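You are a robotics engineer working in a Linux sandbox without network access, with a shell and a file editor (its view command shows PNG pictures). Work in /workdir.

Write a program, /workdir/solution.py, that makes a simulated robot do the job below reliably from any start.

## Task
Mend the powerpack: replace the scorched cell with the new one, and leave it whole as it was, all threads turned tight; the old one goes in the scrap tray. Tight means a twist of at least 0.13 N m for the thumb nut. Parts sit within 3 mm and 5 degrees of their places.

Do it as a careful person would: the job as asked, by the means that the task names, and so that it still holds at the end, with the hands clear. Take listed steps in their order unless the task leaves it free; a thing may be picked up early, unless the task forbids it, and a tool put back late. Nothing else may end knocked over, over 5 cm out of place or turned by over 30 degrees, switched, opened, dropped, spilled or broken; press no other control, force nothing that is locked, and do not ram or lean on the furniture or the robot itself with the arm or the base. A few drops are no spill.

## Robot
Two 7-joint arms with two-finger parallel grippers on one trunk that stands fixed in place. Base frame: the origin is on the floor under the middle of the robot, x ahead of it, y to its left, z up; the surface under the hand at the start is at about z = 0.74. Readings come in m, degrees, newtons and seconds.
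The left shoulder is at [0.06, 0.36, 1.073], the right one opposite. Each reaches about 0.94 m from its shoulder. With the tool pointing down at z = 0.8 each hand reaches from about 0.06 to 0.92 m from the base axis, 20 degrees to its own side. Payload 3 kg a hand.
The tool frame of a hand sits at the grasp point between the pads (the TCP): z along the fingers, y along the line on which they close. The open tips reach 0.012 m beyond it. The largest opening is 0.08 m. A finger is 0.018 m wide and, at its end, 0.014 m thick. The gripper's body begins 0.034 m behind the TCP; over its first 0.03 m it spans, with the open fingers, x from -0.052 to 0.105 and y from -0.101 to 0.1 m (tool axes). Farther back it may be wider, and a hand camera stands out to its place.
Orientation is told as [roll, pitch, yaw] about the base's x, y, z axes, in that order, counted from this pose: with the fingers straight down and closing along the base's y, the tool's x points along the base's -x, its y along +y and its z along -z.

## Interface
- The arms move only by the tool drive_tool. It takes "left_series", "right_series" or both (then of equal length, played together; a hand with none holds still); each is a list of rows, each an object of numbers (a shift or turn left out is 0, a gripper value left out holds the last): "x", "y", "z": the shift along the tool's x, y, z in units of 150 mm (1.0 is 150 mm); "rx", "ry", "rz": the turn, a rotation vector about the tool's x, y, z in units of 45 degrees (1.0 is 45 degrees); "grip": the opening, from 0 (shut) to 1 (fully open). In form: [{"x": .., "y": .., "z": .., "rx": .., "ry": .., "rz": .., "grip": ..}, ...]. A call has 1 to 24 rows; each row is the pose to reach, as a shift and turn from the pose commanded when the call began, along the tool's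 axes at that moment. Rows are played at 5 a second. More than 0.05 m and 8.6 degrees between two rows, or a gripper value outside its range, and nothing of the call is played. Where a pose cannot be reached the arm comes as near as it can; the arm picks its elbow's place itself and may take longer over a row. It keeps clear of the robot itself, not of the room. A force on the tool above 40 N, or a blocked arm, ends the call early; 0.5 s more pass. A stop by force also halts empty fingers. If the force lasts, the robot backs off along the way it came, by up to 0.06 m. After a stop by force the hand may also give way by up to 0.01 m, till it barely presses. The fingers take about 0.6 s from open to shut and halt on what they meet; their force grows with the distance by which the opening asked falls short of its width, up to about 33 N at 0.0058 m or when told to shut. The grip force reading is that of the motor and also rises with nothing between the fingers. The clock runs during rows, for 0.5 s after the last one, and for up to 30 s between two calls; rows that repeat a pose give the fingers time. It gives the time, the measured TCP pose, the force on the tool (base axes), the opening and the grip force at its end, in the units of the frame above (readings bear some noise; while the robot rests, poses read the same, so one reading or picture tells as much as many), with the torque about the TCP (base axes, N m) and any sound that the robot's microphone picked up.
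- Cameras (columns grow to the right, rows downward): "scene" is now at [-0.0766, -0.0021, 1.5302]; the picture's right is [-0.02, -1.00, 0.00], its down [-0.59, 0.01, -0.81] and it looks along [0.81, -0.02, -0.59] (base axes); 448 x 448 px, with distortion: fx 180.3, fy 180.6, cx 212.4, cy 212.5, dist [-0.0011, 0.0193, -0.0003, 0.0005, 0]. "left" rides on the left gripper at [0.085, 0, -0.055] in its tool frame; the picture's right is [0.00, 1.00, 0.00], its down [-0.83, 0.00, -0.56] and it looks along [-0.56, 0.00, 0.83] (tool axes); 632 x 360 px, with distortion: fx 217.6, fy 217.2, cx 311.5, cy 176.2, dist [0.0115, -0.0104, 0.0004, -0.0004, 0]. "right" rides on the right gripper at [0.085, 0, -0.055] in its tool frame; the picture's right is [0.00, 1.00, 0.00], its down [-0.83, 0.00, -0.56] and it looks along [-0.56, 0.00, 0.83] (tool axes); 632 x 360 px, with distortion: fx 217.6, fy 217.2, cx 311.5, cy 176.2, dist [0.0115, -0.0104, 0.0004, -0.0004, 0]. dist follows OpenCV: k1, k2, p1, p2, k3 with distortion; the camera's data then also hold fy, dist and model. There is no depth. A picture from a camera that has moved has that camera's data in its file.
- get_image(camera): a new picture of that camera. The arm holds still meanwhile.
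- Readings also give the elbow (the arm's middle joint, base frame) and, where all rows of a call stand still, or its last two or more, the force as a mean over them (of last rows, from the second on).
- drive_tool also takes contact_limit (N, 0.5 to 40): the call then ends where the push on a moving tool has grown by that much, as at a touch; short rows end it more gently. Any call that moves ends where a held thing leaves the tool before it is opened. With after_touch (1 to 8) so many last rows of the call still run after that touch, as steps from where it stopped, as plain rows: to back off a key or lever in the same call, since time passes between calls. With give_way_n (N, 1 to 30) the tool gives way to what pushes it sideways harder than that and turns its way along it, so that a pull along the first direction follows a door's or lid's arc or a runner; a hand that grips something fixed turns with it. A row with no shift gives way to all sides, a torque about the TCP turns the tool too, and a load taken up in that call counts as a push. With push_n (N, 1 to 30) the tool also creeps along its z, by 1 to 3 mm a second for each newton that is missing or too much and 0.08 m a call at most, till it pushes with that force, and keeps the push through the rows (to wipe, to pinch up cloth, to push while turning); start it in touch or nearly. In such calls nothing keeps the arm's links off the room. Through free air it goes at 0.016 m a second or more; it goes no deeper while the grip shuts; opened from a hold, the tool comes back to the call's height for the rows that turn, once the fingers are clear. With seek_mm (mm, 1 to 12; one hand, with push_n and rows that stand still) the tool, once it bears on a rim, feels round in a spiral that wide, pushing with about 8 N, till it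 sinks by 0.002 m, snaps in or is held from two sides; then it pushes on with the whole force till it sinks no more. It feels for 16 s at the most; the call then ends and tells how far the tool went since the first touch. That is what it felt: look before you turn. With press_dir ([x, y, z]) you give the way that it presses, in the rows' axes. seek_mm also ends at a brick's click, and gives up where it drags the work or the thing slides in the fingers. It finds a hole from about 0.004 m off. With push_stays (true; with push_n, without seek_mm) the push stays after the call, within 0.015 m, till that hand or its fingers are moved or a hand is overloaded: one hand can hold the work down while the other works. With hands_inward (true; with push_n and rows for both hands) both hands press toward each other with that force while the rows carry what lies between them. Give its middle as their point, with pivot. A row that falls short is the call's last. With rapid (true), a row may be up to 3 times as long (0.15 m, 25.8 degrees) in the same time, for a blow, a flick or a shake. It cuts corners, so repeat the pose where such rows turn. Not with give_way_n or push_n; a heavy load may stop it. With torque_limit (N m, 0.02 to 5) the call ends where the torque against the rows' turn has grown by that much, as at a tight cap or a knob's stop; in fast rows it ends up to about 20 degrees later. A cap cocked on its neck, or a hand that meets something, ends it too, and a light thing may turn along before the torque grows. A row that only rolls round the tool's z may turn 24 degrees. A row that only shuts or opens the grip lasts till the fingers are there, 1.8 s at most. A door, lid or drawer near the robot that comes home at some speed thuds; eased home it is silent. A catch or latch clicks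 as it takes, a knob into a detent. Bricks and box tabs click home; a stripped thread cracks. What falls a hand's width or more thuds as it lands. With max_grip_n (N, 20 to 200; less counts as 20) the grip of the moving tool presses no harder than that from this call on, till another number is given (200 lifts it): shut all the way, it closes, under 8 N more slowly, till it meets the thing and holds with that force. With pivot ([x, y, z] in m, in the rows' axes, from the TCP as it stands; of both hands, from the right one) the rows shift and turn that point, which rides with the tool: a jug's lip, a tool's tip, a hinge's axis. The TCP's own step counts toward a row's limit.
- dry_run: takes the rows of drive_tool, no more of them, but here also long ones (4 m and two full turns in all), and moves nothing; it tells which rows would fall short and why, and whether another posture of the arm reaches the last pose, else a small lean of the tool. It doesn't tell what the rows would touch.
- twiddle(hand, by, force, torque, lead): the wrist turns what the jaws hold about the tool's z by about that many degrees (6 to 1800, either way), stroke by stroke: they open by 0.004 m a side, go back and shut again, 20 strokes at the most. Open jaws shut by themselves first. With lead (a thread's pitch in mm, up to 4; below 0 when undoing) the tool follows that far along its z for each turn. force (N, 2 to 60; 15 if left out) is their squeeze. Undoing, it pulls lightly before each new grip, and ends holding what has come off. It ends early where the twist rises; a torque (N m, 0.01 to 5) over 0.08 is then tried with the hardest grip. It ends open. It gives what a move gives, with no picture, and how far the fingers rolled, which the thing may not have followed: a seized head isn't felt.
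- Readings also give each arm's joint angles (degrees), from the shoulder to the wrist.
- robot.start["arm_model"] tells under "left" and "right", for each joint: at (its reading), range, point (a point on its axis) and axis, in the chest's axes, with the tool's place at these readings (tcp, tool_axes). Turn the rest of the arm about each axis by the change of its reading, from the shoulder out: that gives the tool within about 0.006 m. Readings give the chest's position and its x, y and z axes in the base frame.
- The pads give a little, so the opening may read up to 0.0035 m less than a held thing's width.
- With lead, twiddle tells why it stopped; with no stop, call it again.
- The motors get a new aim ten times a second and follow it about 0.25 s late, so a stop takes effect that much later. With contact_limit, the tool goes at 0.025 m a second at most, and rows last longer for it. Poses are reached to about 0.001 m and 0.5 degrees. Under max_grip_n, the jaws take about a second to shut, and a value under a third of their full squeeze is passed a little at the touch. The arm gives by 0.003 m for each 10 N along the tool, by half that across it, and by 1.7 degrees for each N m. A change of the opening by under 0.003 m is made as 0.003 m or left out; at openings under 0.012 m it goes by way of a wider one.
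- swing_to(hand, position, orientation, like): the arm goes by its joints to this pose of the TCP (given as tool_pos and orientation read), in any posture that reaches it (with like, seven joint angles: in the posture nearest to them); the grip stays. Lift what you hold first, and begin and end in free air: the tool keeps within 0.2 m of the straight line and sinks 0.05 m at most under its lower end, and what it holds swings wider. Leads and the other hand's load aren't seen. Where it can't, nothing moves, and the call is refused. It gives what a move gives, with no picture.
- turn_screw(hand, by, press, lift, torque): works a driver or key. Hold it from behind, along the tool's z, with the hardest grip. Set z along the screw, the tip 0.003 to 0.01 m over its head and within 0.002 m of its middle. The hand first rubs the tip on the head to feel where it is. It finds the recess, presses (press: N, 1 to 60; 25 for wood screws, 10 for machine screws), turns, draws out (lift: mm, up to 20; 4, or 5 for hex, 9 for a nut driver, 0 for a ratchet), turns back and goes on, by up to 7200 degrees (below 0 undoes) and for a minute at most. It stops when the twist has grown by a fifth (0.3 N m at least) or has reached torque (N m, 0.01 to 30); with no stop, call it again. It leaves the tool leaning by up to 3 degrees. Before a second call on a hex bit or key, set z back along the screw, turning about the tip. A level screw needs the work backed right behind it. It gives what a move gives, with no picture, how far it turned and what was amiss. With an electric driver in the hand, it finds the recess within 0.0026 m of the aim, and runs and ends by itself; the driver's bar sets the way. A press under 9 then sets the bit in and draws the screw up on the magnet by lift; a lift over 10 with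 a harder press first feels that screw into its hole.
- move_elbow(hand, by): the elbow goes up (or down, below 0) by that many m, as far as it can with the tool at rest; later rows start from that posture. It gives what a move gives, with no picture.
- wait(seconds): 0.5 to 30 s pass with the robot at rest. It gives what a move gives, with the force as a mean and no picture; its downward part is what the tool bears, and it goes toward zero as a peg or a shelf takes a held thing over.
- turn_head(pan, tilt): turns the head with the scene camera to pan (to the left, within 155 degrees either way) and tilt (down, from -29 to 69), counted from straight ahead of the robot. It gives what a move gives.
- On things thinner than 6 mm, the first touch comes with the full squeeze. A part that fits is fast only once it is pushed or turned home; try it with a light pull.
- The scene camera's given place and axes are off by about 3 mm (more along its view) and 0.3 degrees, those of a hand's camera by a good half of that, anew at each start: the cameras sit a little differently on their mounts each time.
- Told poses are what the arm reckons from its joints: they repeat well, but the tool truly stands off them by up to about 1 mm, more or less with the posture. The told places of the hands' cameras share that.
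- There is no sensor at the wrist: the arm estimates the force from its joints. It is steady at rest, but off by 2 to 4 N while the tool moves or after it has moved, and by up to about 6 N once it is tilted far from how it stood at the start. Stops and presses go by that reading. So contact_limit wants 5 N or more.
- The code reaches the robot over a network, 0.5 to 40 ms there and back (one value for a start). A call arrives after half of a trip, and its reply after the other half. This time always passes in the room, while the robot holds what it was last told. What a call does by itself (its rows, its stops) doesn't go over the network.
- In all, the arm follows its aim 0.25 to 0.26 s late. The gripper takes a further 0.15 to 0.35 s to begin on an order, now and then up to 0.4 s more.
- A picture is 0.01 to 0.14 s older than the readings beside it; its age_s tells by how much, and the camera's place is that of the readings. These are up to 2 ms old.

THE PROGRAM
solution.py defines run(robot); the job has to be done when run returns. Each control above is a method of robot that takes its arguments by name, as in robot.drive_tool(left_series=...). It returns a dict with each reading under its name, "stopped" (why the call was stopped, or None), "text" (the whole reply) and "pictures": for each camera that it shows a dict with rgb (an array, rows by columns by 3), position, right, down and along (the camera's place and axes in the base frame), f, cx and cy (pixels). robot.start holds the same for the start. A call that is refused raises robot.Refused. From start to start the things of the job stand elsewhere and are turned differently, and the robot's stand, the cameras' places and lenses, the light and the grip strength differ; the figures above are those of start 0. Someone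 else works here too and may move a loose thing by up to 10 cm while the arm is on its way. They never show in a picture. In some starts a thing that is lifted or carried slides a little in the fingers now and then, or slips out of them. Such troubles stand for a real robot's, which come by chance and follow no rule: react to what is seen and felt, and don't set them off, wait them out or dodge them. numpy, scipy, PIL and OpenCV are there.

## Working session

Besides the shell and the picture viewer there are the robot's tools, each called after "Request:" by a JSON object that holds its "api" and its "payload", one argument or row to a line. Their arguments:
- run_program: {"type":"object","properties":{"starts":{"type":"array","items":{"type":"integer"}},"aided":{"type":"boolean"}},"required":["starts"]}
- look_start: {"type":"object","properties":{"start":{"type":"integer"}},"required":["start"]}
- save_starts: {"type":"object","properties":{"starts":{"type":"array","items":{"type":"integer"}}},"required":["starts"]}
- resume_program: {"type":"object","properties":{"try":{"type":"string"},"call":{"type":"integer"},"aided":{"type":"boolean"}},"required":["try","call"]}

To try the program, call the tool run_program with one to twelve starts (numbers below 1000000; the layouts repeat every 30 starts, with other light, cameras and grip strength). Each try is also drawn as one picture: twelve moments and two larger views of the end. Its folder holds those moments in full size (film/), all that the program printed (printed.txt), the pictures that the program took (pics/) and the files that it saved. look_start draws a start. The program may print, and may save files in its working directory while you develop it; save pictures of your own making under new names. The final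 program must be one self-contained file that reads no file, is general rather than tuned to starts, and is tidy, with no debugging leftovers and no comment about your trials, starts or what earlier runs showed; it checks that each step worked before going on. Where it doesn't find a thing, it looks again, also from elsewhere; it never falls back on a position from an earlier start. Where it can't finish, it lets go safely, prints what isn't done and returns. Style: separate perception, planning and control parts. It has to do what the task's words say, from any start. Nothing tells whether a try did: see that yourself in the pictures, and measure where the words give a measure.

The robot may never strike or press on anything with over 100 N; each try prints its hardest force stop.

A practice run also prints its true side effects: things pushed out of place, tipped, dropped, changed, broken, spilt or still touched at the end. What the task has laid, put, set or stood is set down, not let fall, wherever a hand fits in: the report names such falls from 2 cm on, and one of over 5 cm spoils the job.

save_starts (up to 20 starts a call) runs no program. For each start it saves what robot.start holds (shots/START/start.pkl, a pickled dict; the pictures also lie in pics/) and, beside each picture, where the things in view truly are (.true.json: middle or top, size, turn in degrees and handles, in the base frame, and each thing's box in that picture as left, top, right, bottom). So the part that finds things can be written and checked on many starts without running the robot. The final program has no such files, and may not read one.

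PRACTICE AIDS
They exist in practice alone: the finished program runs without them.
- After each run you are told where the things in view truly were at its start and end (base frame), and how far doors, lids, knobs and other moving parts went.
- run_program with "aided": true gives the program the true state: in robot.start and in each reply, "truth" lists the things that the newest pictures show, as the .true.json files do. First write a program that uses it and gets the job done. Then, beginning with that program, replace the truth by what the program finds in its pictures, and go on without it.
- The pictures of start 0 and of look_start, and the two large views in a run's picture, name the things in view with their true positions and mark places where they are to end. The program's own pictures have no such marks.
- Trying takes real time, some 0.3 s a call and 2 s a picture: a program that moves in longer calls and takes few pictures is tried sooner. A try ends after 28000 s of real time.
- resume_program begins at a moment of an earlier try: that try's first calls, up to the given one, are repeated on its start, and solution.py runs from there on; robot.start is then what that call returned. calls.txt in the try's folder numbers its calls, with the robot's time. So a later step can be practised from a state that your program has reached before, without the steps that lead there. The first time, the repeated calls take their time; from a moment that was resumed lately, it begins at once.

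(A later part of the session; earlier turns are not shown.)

```bash
cd /workdir; cat src/00_head.py src/10_geometry.py
```

```text
"""Replace the scorched cell of the powerpack and close the pack again.

Parts of this file:
  geometry    poses, and the sizes, shapes and colours of the things
  perception  finds the things in the pictures of the hand cameras
  planning    chooses free places and ways to hold the hand
  control     moves the arms and works the fingers
  the job     the steps in their order, each with its check
"""

import copy
from collections import Counter
from functools import partial
from itertools import chain, product

import cv2
import numpy as np
from scipy import ndimage
from scipy.spatial.transform import Rotation

# ======================================================================== geometry
# Lengths are in m and angles in degrees. A pose is [x, y, z, roll, pitch, yaw]. A thing's own frame
# has its origin in the middle of its underside and x along its length. A hand's frame has its origin
# at the TCP, z from the fingertips toward the wrist, and the camera on the side of -x.

TABLE = 0.74
ENDS = (-1, 1)
STUD_X, STUD_TOP = 0.063, 0.099
SOCKET_X = (-0.0338, -0.0113, 0.0113, 0.0338)
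SOCKET_FLOOR, HOLDER_TOP = 0.008, 0.030
CELL_RADIUS, CELL_NECK, CELL_TOP = 0.0088, 0.058, 0.065
FRAME_SEAT, FRAME_HEIGHT = 0.066, 0.009
LID_SEAT, LID_HEIGHT = 0.075, 0.015
NUT_SEAT, NUT_HEIGHT, NUT_RADIUS = 0.090, 0.013, 0.01025
COLLAR_HEIGHT, COLLAR_RADIUS = 0.0033, 0.0055
TRAY_FLOOR = 0.004
THREAD_PITCH, THREAD_LENGTH = 0.0008, 0.005


def turned(roll, pitch, yaw):
    """The rotation by these angles about the x, y and z axes, in that order."""
    angles = np.radians([roll, pitch, yaw])
    (cr, cp, cy), (sr, sp, sy) = np.cos(angles), np.sin(angles)
    return np.array([[cy * cp, cy * sp * sr - sy * cr, cy * sp * cr + sy * sr],
                     [sy * cp, sy * sp * sr + cy * cr, sy * sp * cr - cy * sr],
                     [-sp, cp * sr, cp * cr]])


def nearest_turn(angle, wanted, period):
    """The angle, changed by whole periods so that it lies nearest to the wanted one."""
    return angle + period * np.round((wanted - angle) / period)


def at(x=0.0, y=0.0, z=0.0, roll=0.0, pitch=0.0, yaw=0.0):
    return np.array([x, y, z, roll, pitch, yaw], float)


def to_base(pose, points):
    """Points given in the frame of the pose, in the frame in which the pose is given."""
    return np.asarray(points, float) @ turned(*pose[3:]).T + pose[:3]


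def to_own(pose, points):
    return (np.asarray(points, float) - pose[:3]) @ turned(*pose[3:])


def pose_of(position, axes):
    roll, pitch, yaw = np.degrees([np.arctan2(axes[2, 1], axes[2, 2]), np.arcsin(np.clip(-axes[2, 0], -1, 1)),
                                   np.arctan2(axes[1, 0], axes[0, 0])])
    return at(*position, roll, pitch, nearest_turn(yaw, 90, 360))


def compose(frame, pose):
    """A pose given in the frame, in the frame in which that is given."""
    return pose_of(to_base(frame, pose[:3]), turned(*frame[3:]) @ turned(*pose[3:]))


def relative(frame, pose):
    return pose_of(to_own(frame, pose[:3]), turned(*frame[3:]).T @ turned(*pose[3:]))


def tilt(pose):
    """The angle between the pose's z and the z of the frame in which it is given."""
    return np.degrees(np.arccos(np.clip(turned(*pose[3:])[2, 2], -1, 1)))


def apart(one, other):
    """The level distance of two poses or places."""
    return np.linalg.norm(np.asarray(one)[..., :2] - np.asarray(other)[..., :2], axis=-1)


def unit(vectors):
    return vectors / np.maximum(np.linalg.norm(vectors, axis=-1, keepdims=True), 1e-12)


def lattice(xs, ys, zs):
    return np.stack(np.meshgrid(xs, ys, zs, indexing="ij"), axis=-1).reshape(-1, 3)


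def ring(radius, z, x=0.0, count=12):
    angle = np.linspace(0, 2 * np.pi, count, endpoint=False)
    return np.stack([x + radius * np.cos(angle), radius * np.sin(angle), np.full(count, z)], axis=1)


def border(length, width, z, count=28):
    """Points all round a level rectangle."""
    steps = np.linspace(0, 2 * (length + width), count, endpoint=False)
    corners = np.cumsum([0, length, width, length, width])
    x, y = np.interp(steps, corners, [-1, 1, 1, -1, -1]), np.interp(steps, corners, [-1, -1, 1, 1, -1])
    return np.stack([x * length / 2, y * width / 2, np.full(count, z)], axis=1)


class Solid:
    """A part of a thing. Its `trait` is what it has more of than its surroundings in a picture
    (None: it only hides others); `rim` uses the edge of the end in view instead of its silhouette."""

    SPACING = 0.002

    def __init__(self, x, low, high, trait, rim):
        self.x, self.low, self.high, self.trait, self.rim = x, low, high, trait, rim

    @staticmethod
    def _span(start, ray, low, high):
        ray = np.where(np.abs(ray) < 1e-9, 1e-9, ray)
        a, b = (low - start) / ray, (high - start) / ray
        return np.minimum(a, b), np.maximum(a, b)

    def hides(self, eye, points, margin):
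        """Which points lie behind this solid, grown by the margin."""
        ray = points - eye
        enter, leave = self._span(eye[2], ray[:, 2], self.low - margin, self.high + margin)
        side_enter, side_leave = self._side_span(eye[:2] - (self.x, 0.0), ray[:, :2], margin)
        enter, leave = np.maximum(enter, side_enter), np.minimum(leave, side_leave)
        return (enter < leave) & (leave > 0) & (enter < 1 - 2 * abs(margin) / np.linalg.norm(ray, axis=1))


class Box(Solid):
    def __init__(self, length, width, low, high, trait, rim=False, rounding=0.0):
        super().__init__(0.0, low, high, trait, rim)
        self.half = np.array([length, width, high - low]) / 2
        self.rounding = rounding
        self.hull = lattice([-length / 2, length / 2], [-width / 2, width / 2], [low, high])

    def _side_span(self, start, ray, margin):
        enter, leave = self._span(start, ray, -self.half[:2] - margin, self.half[:2] + margin)
        return enter.max(axis=1), leave.min(axis=1)

    def outline(self, eye):
        """Points of the outline as seen from the eye, its direction there and the way outward."""
        middle, core, axes = np.array([0.0, 0.0, (self.low + self.high) / 2]), self.half - self.rounding, np.eye(3)
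        strokes = []
        for along, a, b in ((0, 1, 2), (1, 0, 2), (2, 0, 1)):
            steps = np.arange(-core[along] + self.SPACING, core[along] - self.SPACING / 2, self.SPACING)
            for sign_a, sign_b in ((1, 1), (1, -1), (-1, 1), (-1, -1)):
                face_a, face_b = sign_a * axes[a], sign_b * axes[b]
                corner = middle + core * (face_a + face_b)
                if self.rim:
                    wanted, outward = b == 2 and sign_b > 0, face_a
                else:
                    wanted, outward = (face_a @ (eye - corner)) * (face_b @ (eye - corner)) < 0, face_a + face_b
                if wanted and len(steps):
                    points = corner + steps[:, None] * axes[along]
                    normal = unit(np.cross(axes[along], eye - points))
                    normal *= np.sign(normal @ outward)[:, None]
                    strokes.append((points + self.rounding * normal, np.tile(axes[along], (len(steps), 1)), normal))
        return [np.concatenate(column) for column in zip(*strokes)]


class Drum(Solid):
    def __init__(self, x, radius, low, high, trait, rim=False):
        super().__init__(x, low, high, trait, rim)
        self.radius = radius
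        self.hull = np.concatenate([ring(radius, low, x), ring(radius, high, x)])

    def _side_span(self, start, ray, margin):
        a, b = np.maximum((ray ** 2).sum(axis=1), 1e-12), ray @ start
        root = np.sqrt(np.maximum(b * b - a * (start @ start - (self.radius + margin) ** 2), 0.0))
        return (-b - root) / a, (-b + root) / a

    def outline(self, eye):
        """Points of the outline as seen from the eye, its direction there and the way outward."""
        axis, up = np.array([self.x, 0.0, 0.0]), np.array([0.0, 0.0, 1.0])
        angle = np.linspace(0, 2 * np.pi, max(12, int(8 * self.radius / self.SPACING)), endpoint=False)
        spoke = np.stack([np.cos(angle), np.sin(angle), 0 * angle], axis=1)
        facing = spoke @ (eye - axis) > self.radius
        strokes = []
        for height, end_seen in ((self.high, eye[2] > self.high), (self.low, eye[2] < self.low)):
            wanted = np.full(len(angle), end_seen) if self.rim else facing != end_seen
            strokes.append((axis + self.radius * spoke[wanted] + height * up, np.cross(up, spoke[wanted]), spoke[wanted]))
        distance = np.linalg.norm((eye - axis)[:2])
        if not self.rim and distance > self.radius:
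            heights = np.arange(self.low + self.SPACING, self.high - self.SPACING / 2, self.SPACING)
            for sign in (-1, 1):
                side = np.arctan2(eye[1], eye[0] - self.x) + sign * np.arccos(self.radius / distance)
                normal = np.tile([np.cos(side), np.sin(side), 0.0], (len(heights), 1))
                strokes.append((axis + self.radius * normal + heights[:, None] * up, np.tile(up, (len(heights), 1)), normal))
        return [np.concatenate(column) for column in zip(*strokes)]


class Crest(Drum):
    """A shiny drum that lies with its x upward. It mirrors the table but for its crest, whose ends show."""

    def outline(self, eye):
        spoke = ring(1.0, 0.0, count=int(10 * self.radius / self.SPACING))
        spoke = np.tile(spoke[spoke @ unit(unit(eye * (1, 1, 0)) + (1.0, 0.0, 0.0)) > 0.75], (2, 1))
        outward = np.repeat([[0.0, 0.0, -1.0], [0.0, 0.0, 1.0]], len(spoke) // 2, axis=0)
        return self.radius * spoke + np.where(outward > 0, self.high, self.low) * (0, 0, 1), np.cross(outward, spoke), outward


def nut_shape(x=0.0, low=0.0, trait="grey", lying=False):
    neck, top = low + COLLAR_HEIGHT, low + NUT_HEIGHT
    hole = Drum(x, 0.0024, low, top, "dark", rim=True)
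    if lying:
        return [Crest(x, NUT_RADIUS, neck, top, trait), Crest(x, COLLAR_RADIUS, low, top - 0.002, trait), hole]
    return [Drum(x, NUT_RADIUS, neck, top, trait, rim=True), hole]


def cell_shape(x=0.0, low=0.0, sleeve="green", cap="grey"):
    return [Drum(x, CELL_RADIUS, low + 0.001, low + CELL_NECK, sleeve),
            Drum(x, CELL_RADIUS, low + CELL_NECK, low + CELL_TOP, cap, rim=cap == "dark")]


def frame_shape(low=0.0):
    return [Box(0.146, 0.034, low, low + FRAME_HEIGHT, "red")]


def lid_shape(low=0.0):
    return [Box(0.1563, 0.044, low - 0.001, low + LID_HEIGHT, "dark", rounding=0.0019)]


def end_marks(colour, least, length, width, z):
    """Marks just inside both ends of a level rectangle."""
    return [(colour, least, lattice(end * (length / 2 - np.array([0.004, 0.008])), np.linspace(-0.4, 0.4, 5) * width, [z]))
            for end in ENDS]


class Thing:
    """A thing of the job. Its pose is where it was last seen; None while it is in a hand or in its place
    on the pack. It is `lost` as long as it has to be looked for, and `strayed` from a fall till it has
    been set down upright again.

    period     the turn after which it has the same outline; 0 if it is round
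    rest       the height of its origin and its pitch as it lies
    play       how far each part of its pose may be from a guess
    trust      how much a sight of it counts, next to one in its usual state
    shape      its solids
    marks      (colour, least share, points): what a picture has to show where it is
    details    more such marks, which have to be in full view once it is placed exactly
    surround   the colour that shows around it
    underside  the shapes that show on top if it is upside down
    width      its size between the fingers
    look_at    the height of the TCP over its middle for a close look
    hold_at    the height of the TCP over its underside when it is held
    waist      the height over its underside at which it is held if it has fallen over
    leans      the pitches of the hand that picks it up and sets it down to stand it up"""

    period, look_at, hold_at, trust, details, surround, underside = 0, 0.08, 0.0135, 1.0, (), "ground", None
    rest, play = (TABLE, 0.0), (0.02, 0.02, 0, 0, 0, 20)

    def __init__(self, name):
        self.name, self.pose, self.lost, self.strayed = name, None, False, False

    @property
    def hull(self):
        return np.concatenate([solid.hull for solid in self.shape])

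    @property
    def relief(self):
        """The corners of each block that a hand has to keep out of."""
        return [solid.hull for solid in self.shape]

    @property
    def middle(self):
        return to_base(self.pose, (self.hull.min(axis=0) + self.hull.max(axis=0)) / 2)

    @property
    def floor(self):
        """The height of its lowest point."""
        return to_base(self.pose, self.hull)[:, 2].min()

    def but(self, **changes):
        twin = copy.copy(self)
        vars(twin).update(changes)
        return twin

    def states(self):
        """The thing in each state in which it may be met."""
        return [self]


class Nut(Thing):
    """A knurled disc on a collar. Its steel mirrors the table, so only what faces upward shows."""

    width, hold_at, waist, leans, play = 2 * NUT_RADIUS, 0.014, 0.0076, (-30.0, 45.0), (0.02, 0.02, 0, 0, 0, 0)
    shape = nut_shape()

    def states(self):
        """Upright; after a fall also upside down or on its side, or flat on the pack's lid."""
        on_table, on_lid = self._states_on(TABLE, "steel", "grey", "ground"), self._states_on(TABLE + NUT_SEAT, "pale", "pale", "no pale")
        return on_table + on_lid[:2] if self.strayed else on_table[:1]

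    def _states_on(self, floor, colour, trait, surround):
        def flat(height, pitch, disc, hole, radius):
            return self.but(
                rest=(floor + height, pitch), shape=nut_shape(trait=trait), surround=surround,
                marks=((colour, 0.6, ring(radius, disc)), ("no " + colour, 0.5, ring(0.018, 0.008))),
                details=(("hole", 0.5, ring(0.0003, hole, count=4)), ("no hole", 0.6, ring(radius, disc)),
                         ("no " + colour, 0.55, ring(0.015, disc))))

        crest = partial(lattice, [0.0095], np.linspace(-0.004, 0.004, 5))
        lying = self.but(
            rest=(floor + NUT_RADIUS, -90.0), shape=nut_shape(trait="shiny", lying=True), surround=surround,
            play=(0.004, 0.004, 0, 0, 0, 30), trust=0.65, details=(("no hole", 0.0, crest([0.008])),),
            marks=((colour, 0.45, crest([0.005, 0.008, 0.011])), ("no " + colour, 0.4, crest([0.0, 0.016])),
                   ("no " + colour, 0.6, ring(0.018, 0.005)[:, ::-1] + (0.0, 0.0, 0.008))))
        return [flat(0.0, 0.0, NUT_HEIGHT, NUT_HEIGHT, 0.0068), flat(NUT_HEIGHT, -180.0, COLLAR_HEIGHT, 0.0, 0.0082), lying]


class Cell(Thing):
    width, hold_at, waist, leans, play = 2 * CELL_RADIUS, 0.063, 0.05, (-20.0, 70.0), Nut.play
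    SLEEVE = np.concatenate([ring(0.005, z, count=4) for z in (0.006, 0.018, 0.03)])
    CAP = lattice([0.003, 0.006], [-0.003, 0.0, 0.003], [0.0625])
    AROUND = ("ground", 0.3, ring(0.018, 0.02))
    shape = lying_shape = cell_shape()
    marks = lying_marks = (("green", 0.35, SLEEVE), ("pale", 0.25, CAP), AROUND)

    def states(self):
        """Upright, or lying with its x upward."""
        return [self, self.but(rest=(TABLE + CELL_RADIUS, -90.0), shape=self.lying_shape, marks=self.lying_marks, play=Thing.play, trust=0.85)]


class ScorchedCell(Cell):
    """Its sleeve is brown and sooty; its cap is black on top and pale at the side."""

    shape, lying_shape = cell_shape(sleeve="dark", cap="dark"), cell_shape(sleeve="foreign", cap="pale")
    marks = (("brown", 0.35, Cell.SLEEVE), ("no ground", 0.25, Cell.CAP), Cell.AROUND)
    lying_marks = (("no ground", 0.2, Cell.SLEEVE), ("rust", 0.04, Cell.SLEEVE), ("steel", 0.2, Cell.CAP), Cell.AROUND,
                   *(("no table", 0.4, ring(0.004, z, count=8)) for z in (0.016, 0.024, 0.032, 0.04, 0.048)))


class Plate(Thing):
    """A flat part that goes over the studs."""

    period, look_at, colour, rests = 180, 0.11, None, (0.0,)

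    def states(self):
        """Level; after a fall also askew on something else, and partly hidden."""
        length, width, top = np.ptp(self.hull[:, 0]), self.width, self.hull[:, 2].max()
        askew = self.but(
            play=(0.02, 0.02, 0.008, 10, 5, 20), trust=0.75, surround="no " + self.colour,
            marks=((self.colour, 0.6, border(0.10, 0.7 * width, top, 10)), *end_marks(self.colour, 0.4, length, width, top),
                   ("no " + self.colour, 0.5, border(length + 0.024, width + 0.026, top, 14))))
        return ([self.but(rest=(TABLE + height, 0.0)) for height in self.rests]
                + [askew.but(rest=(TABLE + height, 0.0)) for height in (0.006, 0.018, LID_SEAT) if self.strayed])


class Frame(Plate):
    width, colour = 0.034, "orange"
    shape = frame_shape()
    marks = (("orange", 0.7, border(0.10, 0.026, FRAME_HEIGHT, 10)), *end_marks("orange", 0.5, 0.146, 0.034, FRAME_HEIGHT),
             ("no orange", 0.7, border(0.17, 0.06, FRAME_HEIGHT, 14)))
    underside = [Drum(x, 0.0093, FRAME_HEIGHT, FRAME_HEIGHT, "dark", rim=True) for x in SOCKET_X]


class Lid(Plate):
    """Its lettering is on the side of its +x. The frame may cling to it and then lies under it."""

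    width, colour, rests = 0.044, "dark", (0.0, FRAME_HEIGHT)
    shape = lid_shape()
    marks = (("dark", 0.7, border(0.10, 0.034, LID_HEIGHT, 10)), *end_marks("dark", 0.6, 0.156, 0.044, LID_HEIGHT),
             ("wood", 0.4, border(0.18, 0.07, LID_HEIGHT, 14)))
    underside = [Drum(x, 0.004, LID_HEIGHT, LID_HEIGHT, "gold", rim=True) for x in SOCKET_X]
    LETTERING = lattice(np.linspace(0.004, 0.036, 17), np.linspace(-0.011, 0.011, 12), [LID_HEIGHT])


class Tray(Thing):
    period = 180
    shape = [Box(0.100, 0.075, 0.0, 0.025, "red", rounding=0.002)]
    relief = [lattice([-0.05, 0.05], [-0.0375, 0.0375], [TRAY_FLOOR]),
              *(lattice([end * 0.05], [-0.0375, 0.0375], [0.025]) for end in ENDS),
              *(lattice([-0.05, 0.05], [end * 0.0375], [0.025]) for end in ENDS)]
    marks = (("red", 0.5, border(0.05, 0.04, 0.015, 8)), ("red", 0.6, border(0.09, 0.065, 0.025)),
             ("no red", 0.5, border(0.116, 0.091, 0.025)))

    def contains(self, thing, pose):
        middle = to_own(self.pose, to_base(pose, thing.hull).mean(axis=0))
        return abs(middle[0]) < 0.045 and abs(middle[1]) < 0.033


def studs(pack_pose):
    return to_base(pack_pose, [[end * STUD_X, 0.0, 0.0] for end in ENDS])


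class Pack(Thing):
    """The powerpack with what is on it: `cells` tells for each filled socket whether its cell is
    scorched, `nuts` for each end with a nut how high that stands above its seat."""

    period, look_at = 180, 0.14

    def __init__(self, name):
        super().__init__(name)
        self.frame = self.lid = True
        self.cells, self.nuts = dict.fromkeys(range(len(SOCKET_X)), False), dict.fromkeys(ENDS, 0.0)

    def states(self):
        """With the lid on top, with the frame on top, and open; and with the nuts that were last seen on it."""
        bare = [self.but(lid=lid, frame=frame, nuts={}) for lid, frame in ((True, self.frame), (False, True), (False, False))]
        return bare + ([self.but()] if self.nuts else [])

    @property
    def shape(self):
        solids = [Box(0.154, 0.0546, 0.0, SOCKET_FLOOR, "pale", rim=True), Box(0.104, 0.030, SOCKET_FLOOR, HOLDER_TOP, "dark")]
        for end in ENDS:
            solids += [Drum(end * STUD_X, 0.0045, SOCKET_FLOOR, 0.045, None), Drum(end * STUD_X, 0.0025, 0.045, STUD_TOP, None)]
        for socket, scorched in self.cells.items():
            traits = ("dark", "dark") if scorched else ("green", None if self.frame else "pale")
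            solids += cell_shape(SOCKET_X[socket], SOCKET_FLOOR, *traits)
        for end, rise in self.nuts.items():
            solids += nut_shape(end * STUD_X, NUT_SEAT + rise, "pale")
        if self.lid:
            return solids + [Box(0.146, 0.034, FRAME_SEAT, LID_SEAT, None)] + lid_shape(LID_SEAT)
        return solids + (frame_shape(FRAME_SEAT) if self.frame else [])

    @property
    def marks(self):
        plate = [*end_marks("no ground", 0.6, 0.154, 0.054, SOCKET_FLOOR), ("ground", 0.1, border(0.18, 0.08, 0.0))]
        if self.lid:
            nuts = [("pale", 0.4, ring(0.0068, NUT_SEAT + NUT_HEIGHT + rise, end * STUD_X, 8)) for end, rise in self.nuts.items()]
            return [("dark", 0.7, border(0.08, 0.034, NUT_SEAT, 10)), *nuts, *end_marks("dark", 0.25, 0.156, 0.05, NUT_SEAT),
                    ("wood", 0.15, border(0.18, 0.07, NUT_SEAT, 14)), *plate]
        if self.frame:
            return [("orange", 0.6, border(0.10, 0.026, LID_SEAT, 10)), *end_marks("orange", 0.4, 0.146, 0.034, LID_SEAT), *plate]
        tops = [ring(0.006, SOCKET_FLOOR + CELL_TOP, SOCKET_X[socket], 6) for socket, scorched in self.cells.items() if not scorched]
        return [("no wood", 0.75, border(0.10, 0.04, SOCKET_FLOOR, 10)), ("pale", 0.4, np.concatenate(tops)), *plate]
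```

```bash
cd /workdir; cat src/40_control.py
```

```text
# ========================================================================= control


class Mishap(Exception):
    """A step went wrong in a way that another try may mend."""


class Hand:
    """One arm. `pose` is where it reads to be and `aim` where it is reckoned to be commanded.
    `held` is the thing in its fingers, `hold` that thing's pose in the frame of the hand, and `tried`
    the places at which it has not got rid of it. The arm is `wrung` if its elbow has swung far round,
    where it is in the other arm's way."""

    TO_TOOL = np.array([-1.0, 1.0, -1.0])
    ROWS, SHIFT_UNIT, TURN_UNIT = 22, 0.15, 45.0
    TOUCH, PRESS = 6.0, 6.0
    AT_EASE = [-30.0, -25.0, 0.0, 145.0, 0.0, 60.0, -30.0]

    def __init__(self, robot, side):
        self.robot, self.side = robot, side
        self.mount, self.held, self.hold, self.tried = np.zeros(6), None, None, []
        self._read(robot.start)
        self.aim = self.pose.copy()

    def _read(self, reply):
        self.pose = at(*reply[self.side + "_tool_pos"], *reply[self.side + "_orientation"])
        self.gap, self.rolled = reply[self.side + "_finger_gap"], reply.get("fingers rolled", 0.0)
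        way, joints = self.pose[:2] - SHOULDERS[self.side], reply[self.side + "_joint angles"]
        self.wrung = abs(joints[2]) > 75
        wound = np.degrees(np.arctan2(way[1], way[0])) - np.sign(WRISTS[self.side]) * joints[6]
        self.pose[5] = nearest_turn(self.pose[5], wound, 360)

    def _call(self, control, end=None, **arguments):
        """Runs a control of the robot that should lead to the pose `end`; gives the reason if it stopped."""
        try:
            reply = control(**arguments)
        except self.robot.Refused as refusal:
            raise Mishap(f"the robot refused a move ({refusal})") from refusal
        self._read(reply)
        self.aim = self.pose.copy() if reply["stopped"] or end is None else end.copy()
        return reply["stopped"]

    def _drive(self, poses, opening=None, **options):
        grip = {} if opening is None else {"grip": float(min(opening / FULL_OPENING, 1.0))}
        rows = {self.side + "_series": [dict(self._row(pose), **grip) for pose in poses]}
        return self._call(self.robot.drive_tool, poses[-1], **rows, **options)

    def _row(self, pose):
        shift = to_own(self.aim, pose[:3]) * self.TO_TOOL / self.SHIFT_UNIT
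        turn = Rotation.from_matrix(turned(*self.aim[3:]).T @ turned(*pose[3:])).as_rotvec(degrees=True)
        return dict(zip(("x", "y", "z", "rx", "ry", "rz"), map(float, (*shift, *(turn * self.TO_TOOL / self.TURN_UNIT)))))

    def _line(self, end, step, opening=None, **options):
        way = end - self.aim
        count = int(np.ceil(max(np.linalg.norm(way[:3]) / step, np.linalg.norm(way[3:]) / 7.5, 1e-6)))
        poses = [self.aim + way * k / count for k in range(1, count + 1)] + [end]
        for first in range(0, len(poses), self.ROWS):
            stopped = self._drive(poses[first:first + self.ROWS], opening, **options)
            if stopped:
                self.check_fingers()
                return stopped
        return None

    def move(self, pose, opening=None, step=None):
        """Goes straight through free air."""
        stopped = self._line(pose, step or (0.025 if self.held else 0.04), opening)
        if stopped or np.linalg.norm(self.pose[:3] - pose[:3]) > 0.006:
            self.aim = self.pose.copy()
            raise Mishap(f"the {self.side} hand did not get to its place ({stopped or 'out of reach'})")
        self.aim += 0.3 * (self.pose - self.aim)

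    def move_level(self, height, step=None):
        """Goes straight up or down to this height."""
        self.move(at(*self.aim[:2], height, *self.aim[3:]), step=step)

    def lowest(self, pose):
        """How far the hand and what it holds reach below the TCP."""
        points = hand_points(self.gap)
        if self.held:
            points = np.concatenate([points, to_base(self.hold, self.held.hull)])
        return pose[2] - to_base(pose, points)[:, 2].min()

    def rise(self, height=0.0):
        height = max(height, CLEAR_HEIGHT + self.lowest(self.aim))
        if self.aim[2] < height - 0.002:
            self.move_level(height)

    def travel(self, pose, opening=None):
        """Goes up, across and down, and feels its way where things may stand; for a short way it does not go up."""
        pose = at(*pose[:5], nearest_turn(pose[5], WRISTS[self.side], 360))
        if apart(pose, self.aim) <= 0.012 and np.abs(pose[3:] - self.aim[3:]).max() <= 8:
            height = self.aim[2] if self.aim[2] > pose[2] + 0.025 else pose[2]
            self.move(at(*pose[:2], height, *pose[3:]), opening)
        else:
            height = max(pose[2], CLEAR_HEIGHT + self.lowest(pose))
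            self.rise(height)
            self.move(at(*pose[:2], max(height, self.aim[2]), *pose[3:]), opening)
            if self.aim[2] > height + 0.001:
                self.move_level(height)
        if height > pose[2] + 0.001 and self.lower(pose[2], 0.005):
            raise Mishap(f"the {self.side} hand met something on the way down")

    def rest(self):
        """Goes high up and out of the way, and there brings the elbow back if need be."""
        rest = RESTS[self.side]
        self.travel(rest)
        if self.wrung:
            self._call(self.robot.swing_to, hand=self.side, position=rest[:3].tolist(), orientation=rest[3:].tolist(), like=self.AT_EASE)

    def settle(self, pose):
        """Goes to the pose and makes up for what the arm falls short by."""
        for _ in range(3):
            self.travel(pose)
            if np.linalg.norm(self.pose[:3] - pose[:3]) < 0.0004:
                break
            self.aim[:3] = self.pose[:3]

    def reach(self, pose, opening):
        """Brings the open fingers down to this pose."""
        self.travel(pose + at(z=0.035), opening)
        self.settle(pose + at(z=0.02))
        if (self.lower(pose[2], 0.004) or 0.0) > pose[2] + 0.005:
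            raise Mishap("the fingers met something on the way down")

    def lift(self, height):
        self.move_level(self.aim[2] + height, 0.006)

    def lower(self, height, step=0.002):
        """Goes straight down to the height or till it touches; gives the height of a touch, else None."""
        for _ in range(4):
            before = self.pose[2]
            if not self._line(at(*self.aim[:2], height, *self.aim[3:]), step, contact_limit=self.TOUCH):
                return None
            if before - self.pose[2] < 0.0015:
                break
        return self.pose[2]

    def drag(self, shift):
        """Goes level by the shift while the fingertips press down on what they touch."""
        down = to_own(self.aim, self.aim[:3] - (0.0, 0.0, 1.0)) * self.TO_TOOL
        self._line(self.aim + shift, 0.005, push_n=self.PRESS, press_dir=down.tolist())
        self.aim = self.pose.copy()

    def set_opening(self, opening):
        self._drive([self.aim], opening)

    def holds(self):
        return abs(self.gap - span(self.held, at(*self.hold[:5], nearest_turn(0.0, self.hold[5], 90)))) < 0.0045

    def check_fingers(self):
        """Gives up the held thing as lost if the fingers have shut past it."""
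        if self.held and not self.holds():
            thing = self.held
            thing.pose = at(*self.pose[:2], TABLE, yaw=self.pose[5] + self.hold[5])
            thing.lost = thing.strayed = True
            self.release()
            raise Mishap(f"the {thing.name} has left the fingers")

    def pinch(self, width):
        """Shuts the fingers on a part of the pack that is this wide."""
        self.set_opening(0.0)
        if abs(self.gap - width) > 0.003:
            raise Mishap("the fingers did not get hold of the pack")

    def take(self, thing, pose):
        """Shuts the fingers on the thing, which is at this pose and lines up with them."""
        self.set_opening(0.0)
        has_heading = thing.period or 45 < tilt(pose) < 135
        pose = at(*pose[:3], nearest_turn(0.0, pose[3], 180), pose[4], nearest_turn(self.pose[5], pose[5], 90) if has_heading else self.pose[5])
        self.held, self.hold = thing, relative(at(*self.pose[:3], 0.0, *self.pose[4:]), pose)
        self.hold[1] -= to_base(self.hold, thing.hull)[:, 1].mean()
        if not self.holds():
            self.release()
            raise Mishap(f"the fingers did not get the {thing.name}")
        thing.pose = None

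    def release(self):
        self.set_opening(opening_for(self.held, self.hold))
        self.held, self.hold, self.tried = None, None, []

    def placing(self, pose):
        """The hand's pose that puts the held thing at this pose."""
        return compose(pose, relative(self.hold, at()))

    def twiddle(self, angle, torque, squeeze=30):
        """Turns the nut between the fingers by the angle at most (below 0: undoes it); gives why it stopped."""
        lead = float(np.sign(angle)) * THREAD_PITCH * 1000
        return self._call(self.robot.twiddle, hand=self.side, by=angle, force=squeeze, torque=torque, lead=lead) or ""

    def look(self):
        picture = self.robot.get_image(camera=self.side)["pictures"][self.side]
        return View(picture, self.pose, self.mount, self.gap)
```

```bash
cd /workdir; cat src/50_job.py | head -330
```

```text
# ========================================================================= the job


class Unfinished(Exception):
    """The job cannot go on."""


class Job:
    TRIES = 8
    SNUG, TIGHT, UNDOING = 0.12, 0.20, 0.21
    ALL_THE_WAY, STROKE, SLACK = 3600, 20, 0.0006
    FEELING = np.concatenate([np.zeros((1, 3)), ring(0.0015, 0.0, count=6), ring(0.003, 0.0, count=8)])

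    def __init__(self, robot):
        self.right, self.left = Hand(robot, "right"), Hand(robot, "left")
        self.hand = self.right
        self.pack, self.tray = Pack("powerpack"), Tray("scrap tray")
        self.lid, self.frame = Lid("lid"), Frame("frame")
        self.new, self.old = Cell("new cell"), ScorchedCell("scorched cell")
        self.nuts = {end: Nut("thumb nut") for end in ENDS}
        self.loose = [self.lid, self.frame, self.new, self.old, *self.nuts.values()]
        self.table = Table([self.pack, self.tray, *self.loose])
        self.home, self.lid_seat, self.frame_seat = None, at(z=LID_SEAT), at(z=FRAME_SEAT)
        self.surveyed = self.scrapped = self.swapped = self.checked = False
        self.screwed, self.snug, self.tight = set(), set(), set()

    # ---- the steps in their order

    def to_do(self):
        """The steps that are left, as (what is to be done, how it is done), from what was last seen."""
        pack, nut = self.pack, dict(zip(ENDS, ("the first thumb nut", "the second thumb nut")))
        opening = not self.swapped or (pack.lid and not pack.frame)
        cocked = [end for end in self.screwed if pack.nuts[end] > 0.003]
        askew = apart(studs(pack.pose), studs(self.home)).max() if self.snug else 0.0
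        fallen = [thing for thing in self.loose if thing.strayed and not thing.lost and thing.pose is not None]
        steps = [
            *[(f"put the {thing.name} on a free place", partial(self.clear_away, thing), self.in_the_way(thing))
              for thing in sorted(fallen, key=lambda thing: -thing.middle[2])],
            *[(f"find the {thing.name}", partial(self.find, thing), thing.lost) for thing in (self.tray, *self.loose)],
            *[(f"take {nut[end]} off", partial(self.remove_nut, end), end in (pack.nuts if opening else cocked)) for end in ENDS],
            ("take the lid off", self.remove_lid, opening and pack.lid),
            ("take the frame off", self.remove_frame, opening and pack.frame),
            ("put the scorched cell in the tray", self.scrap_old, not self.scrapped),
            ("put the new cell in", self.insert_new, not self.swapped),
            ("put the frame back", self.replace_frame, opening or not pack.frame),
            ("put the lid back", self.replace_lid, opening or not pack.lid),
            *[(f"screw {nut[end]} on", partial(self.replace_nut, end), end not in self.screwed) for end in ENDS],
            *[(f"turn {nut[end]} down", partial(self.snug_nut, end), end not in self.snug) for end in ENDS],
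            ("set the pack straight", self.straighten, askew > 0.003),
            *[(f"tighten {nut[end]}", partial(self.tighten_nut, end), end not in self.tight) for end in ENDS],
            ("see that the scorched cell is still in the tray", self.check_tray, not self.checked),
        ]
        return [(what, step) for what, step, needed in steps if needed]

    def work(self):
        """Looks, does the next step, and so on till none is left."""
        tries = Counter()
        while True:
            what = "see how the work stands"
            try:
                self.let_go()
                self.take_stock()
                if not self.to_do():
                    return
                what, step = self.to_do()[0]
                if tries[what] < self.TRIES:
                    step()
            except Mishap as mishap:
                print(f"While trying to {what}: {mishap}.")
            tries[what] += 1
            if tries[what] > self.TRIES:
                raise Unfinished(f"too many tries to {what}")

    def leave(self):
        """Sets down what is still held and takes the hands clear of the work."""
        for _ in range(3):
            try:
                self.let_go()
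                self.right.rest()
                return
            except (Mishap, Unfinished) as trouble:
                print(f"While clearing the hands: {trouble}.")

    def in_the_way(self, thing):
        scrapped = thing is self.old and self.tray.pose is not None and self.tray.contains(thing, thing.pose)
        return not scrapped and not self.table.lies_free(thing)

    def clear_away(self, thing):
        self.pick_up(thing, at())
        self.park()

    def remove_nut(self, end):
        """A nut that lies loose on its stud is first given its thread, or undoing it would drag the pack round."""
        hand = self.hand
        self.screwed.discard(end)
        self.snug.clear()
        self.reach_nut(end)
        if self.pack.nuts[end] > 0.003:
            hand.twiddle(180, self.SNUG)
        if "come off" not in self.turn_nut(end, -self.ALL_THE_WAY, self.UNDOING):
            raise Mishap("the nut does not come off")
        hand.take(self.nuts[end], hand.pose - at(z=Nut.hold_at))
        hand.lift(0.012)
        self.park()

    def remove_lid(self):
        self.take_off(self.lid, self.lid_seat)
        self.park()

    def remove_frame(self):
        self.take_off(self.frame, self.frame_seat)
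        self.park()

    def scrap_old(self):
        scorched = [socket for socket, scorched in self.pack.cells.items() if scorched]
        if len(scorched) == 1 and self.old.pose is None:
            self.take_off(self.old, at(SOCKET_X[scorched[0]], 0.0, SOCKET_FLOOR))
        elif self.old.pose is not None and not scorched:
            if self.old_in_tray():
                self.scrapped = True
                return
            self.pick(self.old)
        else:
            raise Mishap("the scorched cell cannot be told from the others")
        self.close_in(self.tray, lambda: at(*self.tray.pose[:2], 0.95, yaw=self.hand.aim[5]))
        floor = self.tray.pose + at(z=TRAY_FLOOR)
        hand_poses = [hand_over(self.old, floor, yaw) for yaw in yaws_near(self.hand.side, self.hand.aim[5])]
        self.set_down(at(*floor[:3], yaw=self.table.freest(hand_poses, self.old.width + FINGER_ROOM, (self.tray,))[5]))
        self.scrapped = self.old_in_tray()

    def old_in_tray(self):
        self.close_in(self.old, lambda: at(*self.old.pose[:2], 0.91, yaw=self.hand.aim[5]))
        self.close_in(self.tray, lambda: at(*self.tray.pose[:2], 0.91, yaw=self.hand.aim[5]))
        return self.tray.contains(self.old, self.old.pose)

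    def check_tray(self):
        self.scrapped = self.checked = self.old_in_tray()

    def insert_new(self):
        empty = [x for socket, x in enumerate(SOCKET_X) if socket not in self.pack.cells]
        if len(empty) != 1:
            raise Mishap("the empty socket cannot be told from the others")
        self.pick(self.new)
        self.seat(at(empty[0], 0.0, SOCKET_FLOOR), HOLDER_TOP + 0.006, 0.008)

    def replace_frame(self):
        """The frame may lie under the lid; if it clings to that again, the two go on together."""
        if self.frame.pose is not None:
            self.pick(self.frame, self.frame_seat)
            self.seat(self.frame_seat, STUD_TOP, 0.003)
            return
        self.pick(self.lid, self.lid_seat)
        if self.frame.pose is None:
            self.seat_lid()

    def replace_lid(self):
        self.pick(self.lid, self.lid_seat)
        self.seat_lid()

    def seat_lid(self):
        self.seat(self.lid_seat, STUD_TOP + (0.0 if self.pack.frame else FRAME_HEIGHT), 0.003)
        self.pack.frame = frame_shows(self.look_from(compose(self.pack.pose, at(0.0, 0.12, 0.14, yaw=-90))), self.pack.pose)
        if not self.pack.frame:
            self.frame.strayed = True
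            self.search(self.frame)

    def replace_nut(self, end):
        """The lid rocks on the cells, so the first nut stays just short of it till the second is on."""
        if end in self.pack.nuts:
            self.reach_nut(end)
        else:
            self.pick(self.nuts[end])
            self.seat(at(end * STUD_X, 0.0, NUT_SEAT + THREAD_LENGTH), STUD_TOP, 0.002)
            self.hand.move_level(TABLE + NUT_SEAT + THREAD_LENGTH + Nut.hold_at)
        if -end in self.screwed:
            self.run_down(end)
        else:
            rise = min(self.pack.nuts.get(end, THREAD_LENGTH), THREAD_LENGTH)
            self.turn_nut(end, 360 * max(rise - self.SLACK, 0.0) / THREAD_PITCH, self.SNUG)
        self.screwed.add(end)

    def snug_nut(self, end):
        self.reach_nut(end)
        self.run_down(end)

    def run_down(self, end):
        if "torque" not in self.turn_nut(end, self.ALL_THE_WAY, self.SNUG):
            raise Mishap("the nut does not come down on the lid")
        self.snug.add(end)

    def tighten_nut(self, end):
        """The hand on the nut's side turns it in short strokes till it twice withstands the twist.
        The other hand leans out of its way and holds the pack, which would turn along."""
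        turner, holder = (self.right, self.left)[::-end]
        grips = {turner: (compose(at_stud(self.pack.pose, end), at(z=NUT_SEAT + Nut.hold_at, yaw=self.STROKE / 2)), Nut.width + 0.01),
                 holder: (leaning(compose(at_stud(self.pack.pose, -end), at(-0.005, z=LID_SEAT + Lid.hold_at)), -25), Lid.width + FINGER_ROOM)}
        try:
            for hand in (self.right, self.left):
                hand.reach(*grips[hand])
            holder.pinch(Lid.width)
            start, stops = turner.aim.copy(), 0
            for _ in range(12):
                turner.move(start)
                stops += "torque" in turner.twiddle(self.STROKE, self.TIGHT, squeeze=60)
                if stops == 2:
                    self.tight.add(end)
                    return
            raise Mishap("the nut still turns")
        finally:
            for hand in (turner, holder):
                hand.set_opening(grips[hand][1])
            self.left.rest()

    def straighten(self):
        """Lifts the closed pack a little by its lid and sets it where it stood before the nuts were turned."""
        hand, grip = self.hand, at(z=LID_SEAT + Lid.hold_at)
        hand.reach(compose(self.pack.pose, grip), Lid.width + FINGER_ROOM)
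        try:
            hand.pinch(Lid.width)
            hand.lift(0.005)
            hand.move(compose(self.home, grip) + at(z=0.005), step=0.005)
        finally:
            hand.lower(TABLE + grip[2] - 0.002)
            hand.set_opening(Lid.width + FINGER_ROOM)

    # ---- looking

    def take_stock(self):
        """Looks what is on the pack, and finds what has left it and is not known to be elsewhere."""
        if not self.surveyed:
            self.survey()
        self.inspect()
        pack = self.pack
        self.screwed &= set(pack.nuts)
        self.snug &= self.screwed
        self.tight &= self.snug
        if not pack.lid and not pack.frame:
            self.swapped = len(pack.cells) == len(SOCKET_X) and not any(pack.cells.values())
        self.account_for(self.lid, pack.lid)
        self.account_for(self.frame, pack.frame or (self.frame.pose is None and (pack.lid or self.lid_is_raised())))
        self.account_for(self.old, any(pack.cells.values()) or (not self.swapped and (pack.lid or pack.frame)))
        self.account_for(self.new, self.swapped)
        self.account_for(self.tray, False)
        for end in ENDS:
            self.account_for(self.nuts[end], end in pack.nuts)

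    def lid_is_raised(self):
        """Whether the lid lies as high as it does on the frame."""
        return not self.lid.lost and tilt(self.lid.pose) < 5 and abs(self.lid.pose[2] - TABLE - FRAME_HEIGHT) < 0.003

    def account_for(self, thing, stowed):
        """Looks for the thing unless it is stowed on the pack or under the lid, or its place is known."""
        if stowed:
            thing.pose, thing.lost = None, False
        elif thing.pose is None or thing.lost:
            untouched = thing is self.tray or (thing is self.new and thing.pose is None)
            thing.strayed = thing.strayed or not untouched
            self.search(thing)

    def survey(self):
        """Looks over the table, and on from further viewpoints till the pack is surely found."""
        self.left.rest()
        views = [self.look_from(viewpoint) for viewpoint in VIEWPOINTS[:4]]
        for tried in chain([views], ([self.look_from(viewpoint)] for viewpoint in VIEWPOINTS[4:])):
            if self.best_sight(self.pack, tried) and self.calibrate():
                break
        else:
            raise Mishap("the powerpack is not to be seen")
        for thing in (self.tray, self.new):
            self.best_sight(thing, views)
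        self.surveyed = True

    def best_sight(self, thing, views):
        """Takes the thing's pose from the view that shows it best; tells whether any does."""
        sights = chain(*(detect(view, thing, self.table.places(thing), self.table.others(thing)) for view in views))
        _, thing.pose = max(sights, key=lambda sight: sight[0], default=(0.0, None))
        return thing.pose is not None

    def calibrate(self):
        """Finds how the camera sits on the hand, from views of the pack from three sides; tells whether they agree."""
        self.pack.pose[5] = nearest_turn(self.pack.pose[5], 90, 180)
        views = [self.look_from(compose(self.pack.pose, pose)) for pose in (
            at(0.0, 0.02, 0.23, yaw=90), at(0.0, 0.045, 0.16, yaw=90), at(0.01, 0.0, 0.185), at(0.0, -0.045, 0.16, yaw=-90))]
        fit = Fit(views, self.pack.shape, self.pack.pose, mount_free=(0.002,) * 3 + (0.2,) * 3)
        if fit.support < 0.6:
            return False
        self.pack.pose = self.home = fit.pose
        self.hand.mount += fit.mount_change
        self.lid_seat = relative(fit.pose, lettered_way(views[-1], compose(fit.pose, at(z=LID_SEAT))))
        return True

    def inspect(self):
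        """Looks where the pack is and what is on it. Turning a nut leaves that nut nearly in its place;
        if both have left theirs, someone has moved the pack, and it is at home where it now stands."""
        former = self.pack.pose, self.home
        view = self.close_in(self.pack, lambda: compose(self.pack.pose, at(0.0, -0.01, 0.18, yaw=-90)))
        vars(self.pack).update(vars(read_pack(view, self.pack)))
        if min(apart(studs(self.pack.pose), studs(pose)).min() for pose in former) > 0.015:
            self.home = self.pack.pose

    def look(self):
        hand, view = self.hand, self.hand.look()
        if hand.held:
            view = view.without(to_base(hand.pose, to_base(hand.hold, hand.held.hull)))
        self.table.note(view)
        return view

    def look_from(self, pose):
        self.hand.travel(pose, None if self.hand.held else FULL_OPENING)
        return self.look()

    def look_beside(self, pose, toward):
        """Looks down past the held thing at this pose, from its side toward the given place."""
        hand = self.hand
        yaw = pose[5] if turns_to(hand.side, pose[5]) else pose[5] + 180
        aside = 0.13 if hand.held.period else 0.09
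        sides = [compose(at(*pose[:2], TABLE, yaw=yaw), at(0.0, aside * side, 0.15 + hand.lowest(at()))) for side in ENDS]
        return self.look_from(min(sides, key=lambda side: (not reaches(hand.side, side), apart(side, toward))))

    def close_by(self, thing, yaw):
        """The hand's pose for a close look at the thing."""
        wanted = at(*thing.middle[:2], thing.middle[2] + thing.look_at, yaw=yaw)
        return self.table.vantage(thing, self.hand.side, wanted)

    def sight(self, thing, view, near=None, ruled_out=()):
        """Takes the thing's pose from the view; tells whether that shows it."""
        poses = (pose for radius in (0.03, 0.16)[near is None:]
                 for _, pose in detect(view, thing, self.table.places(thing, near, radius, ruled_out), self.table.others(thing)))
        pose = next((pose for pose in poses if self.table.admits(thing, pose)), None)
        if pose is None:
```

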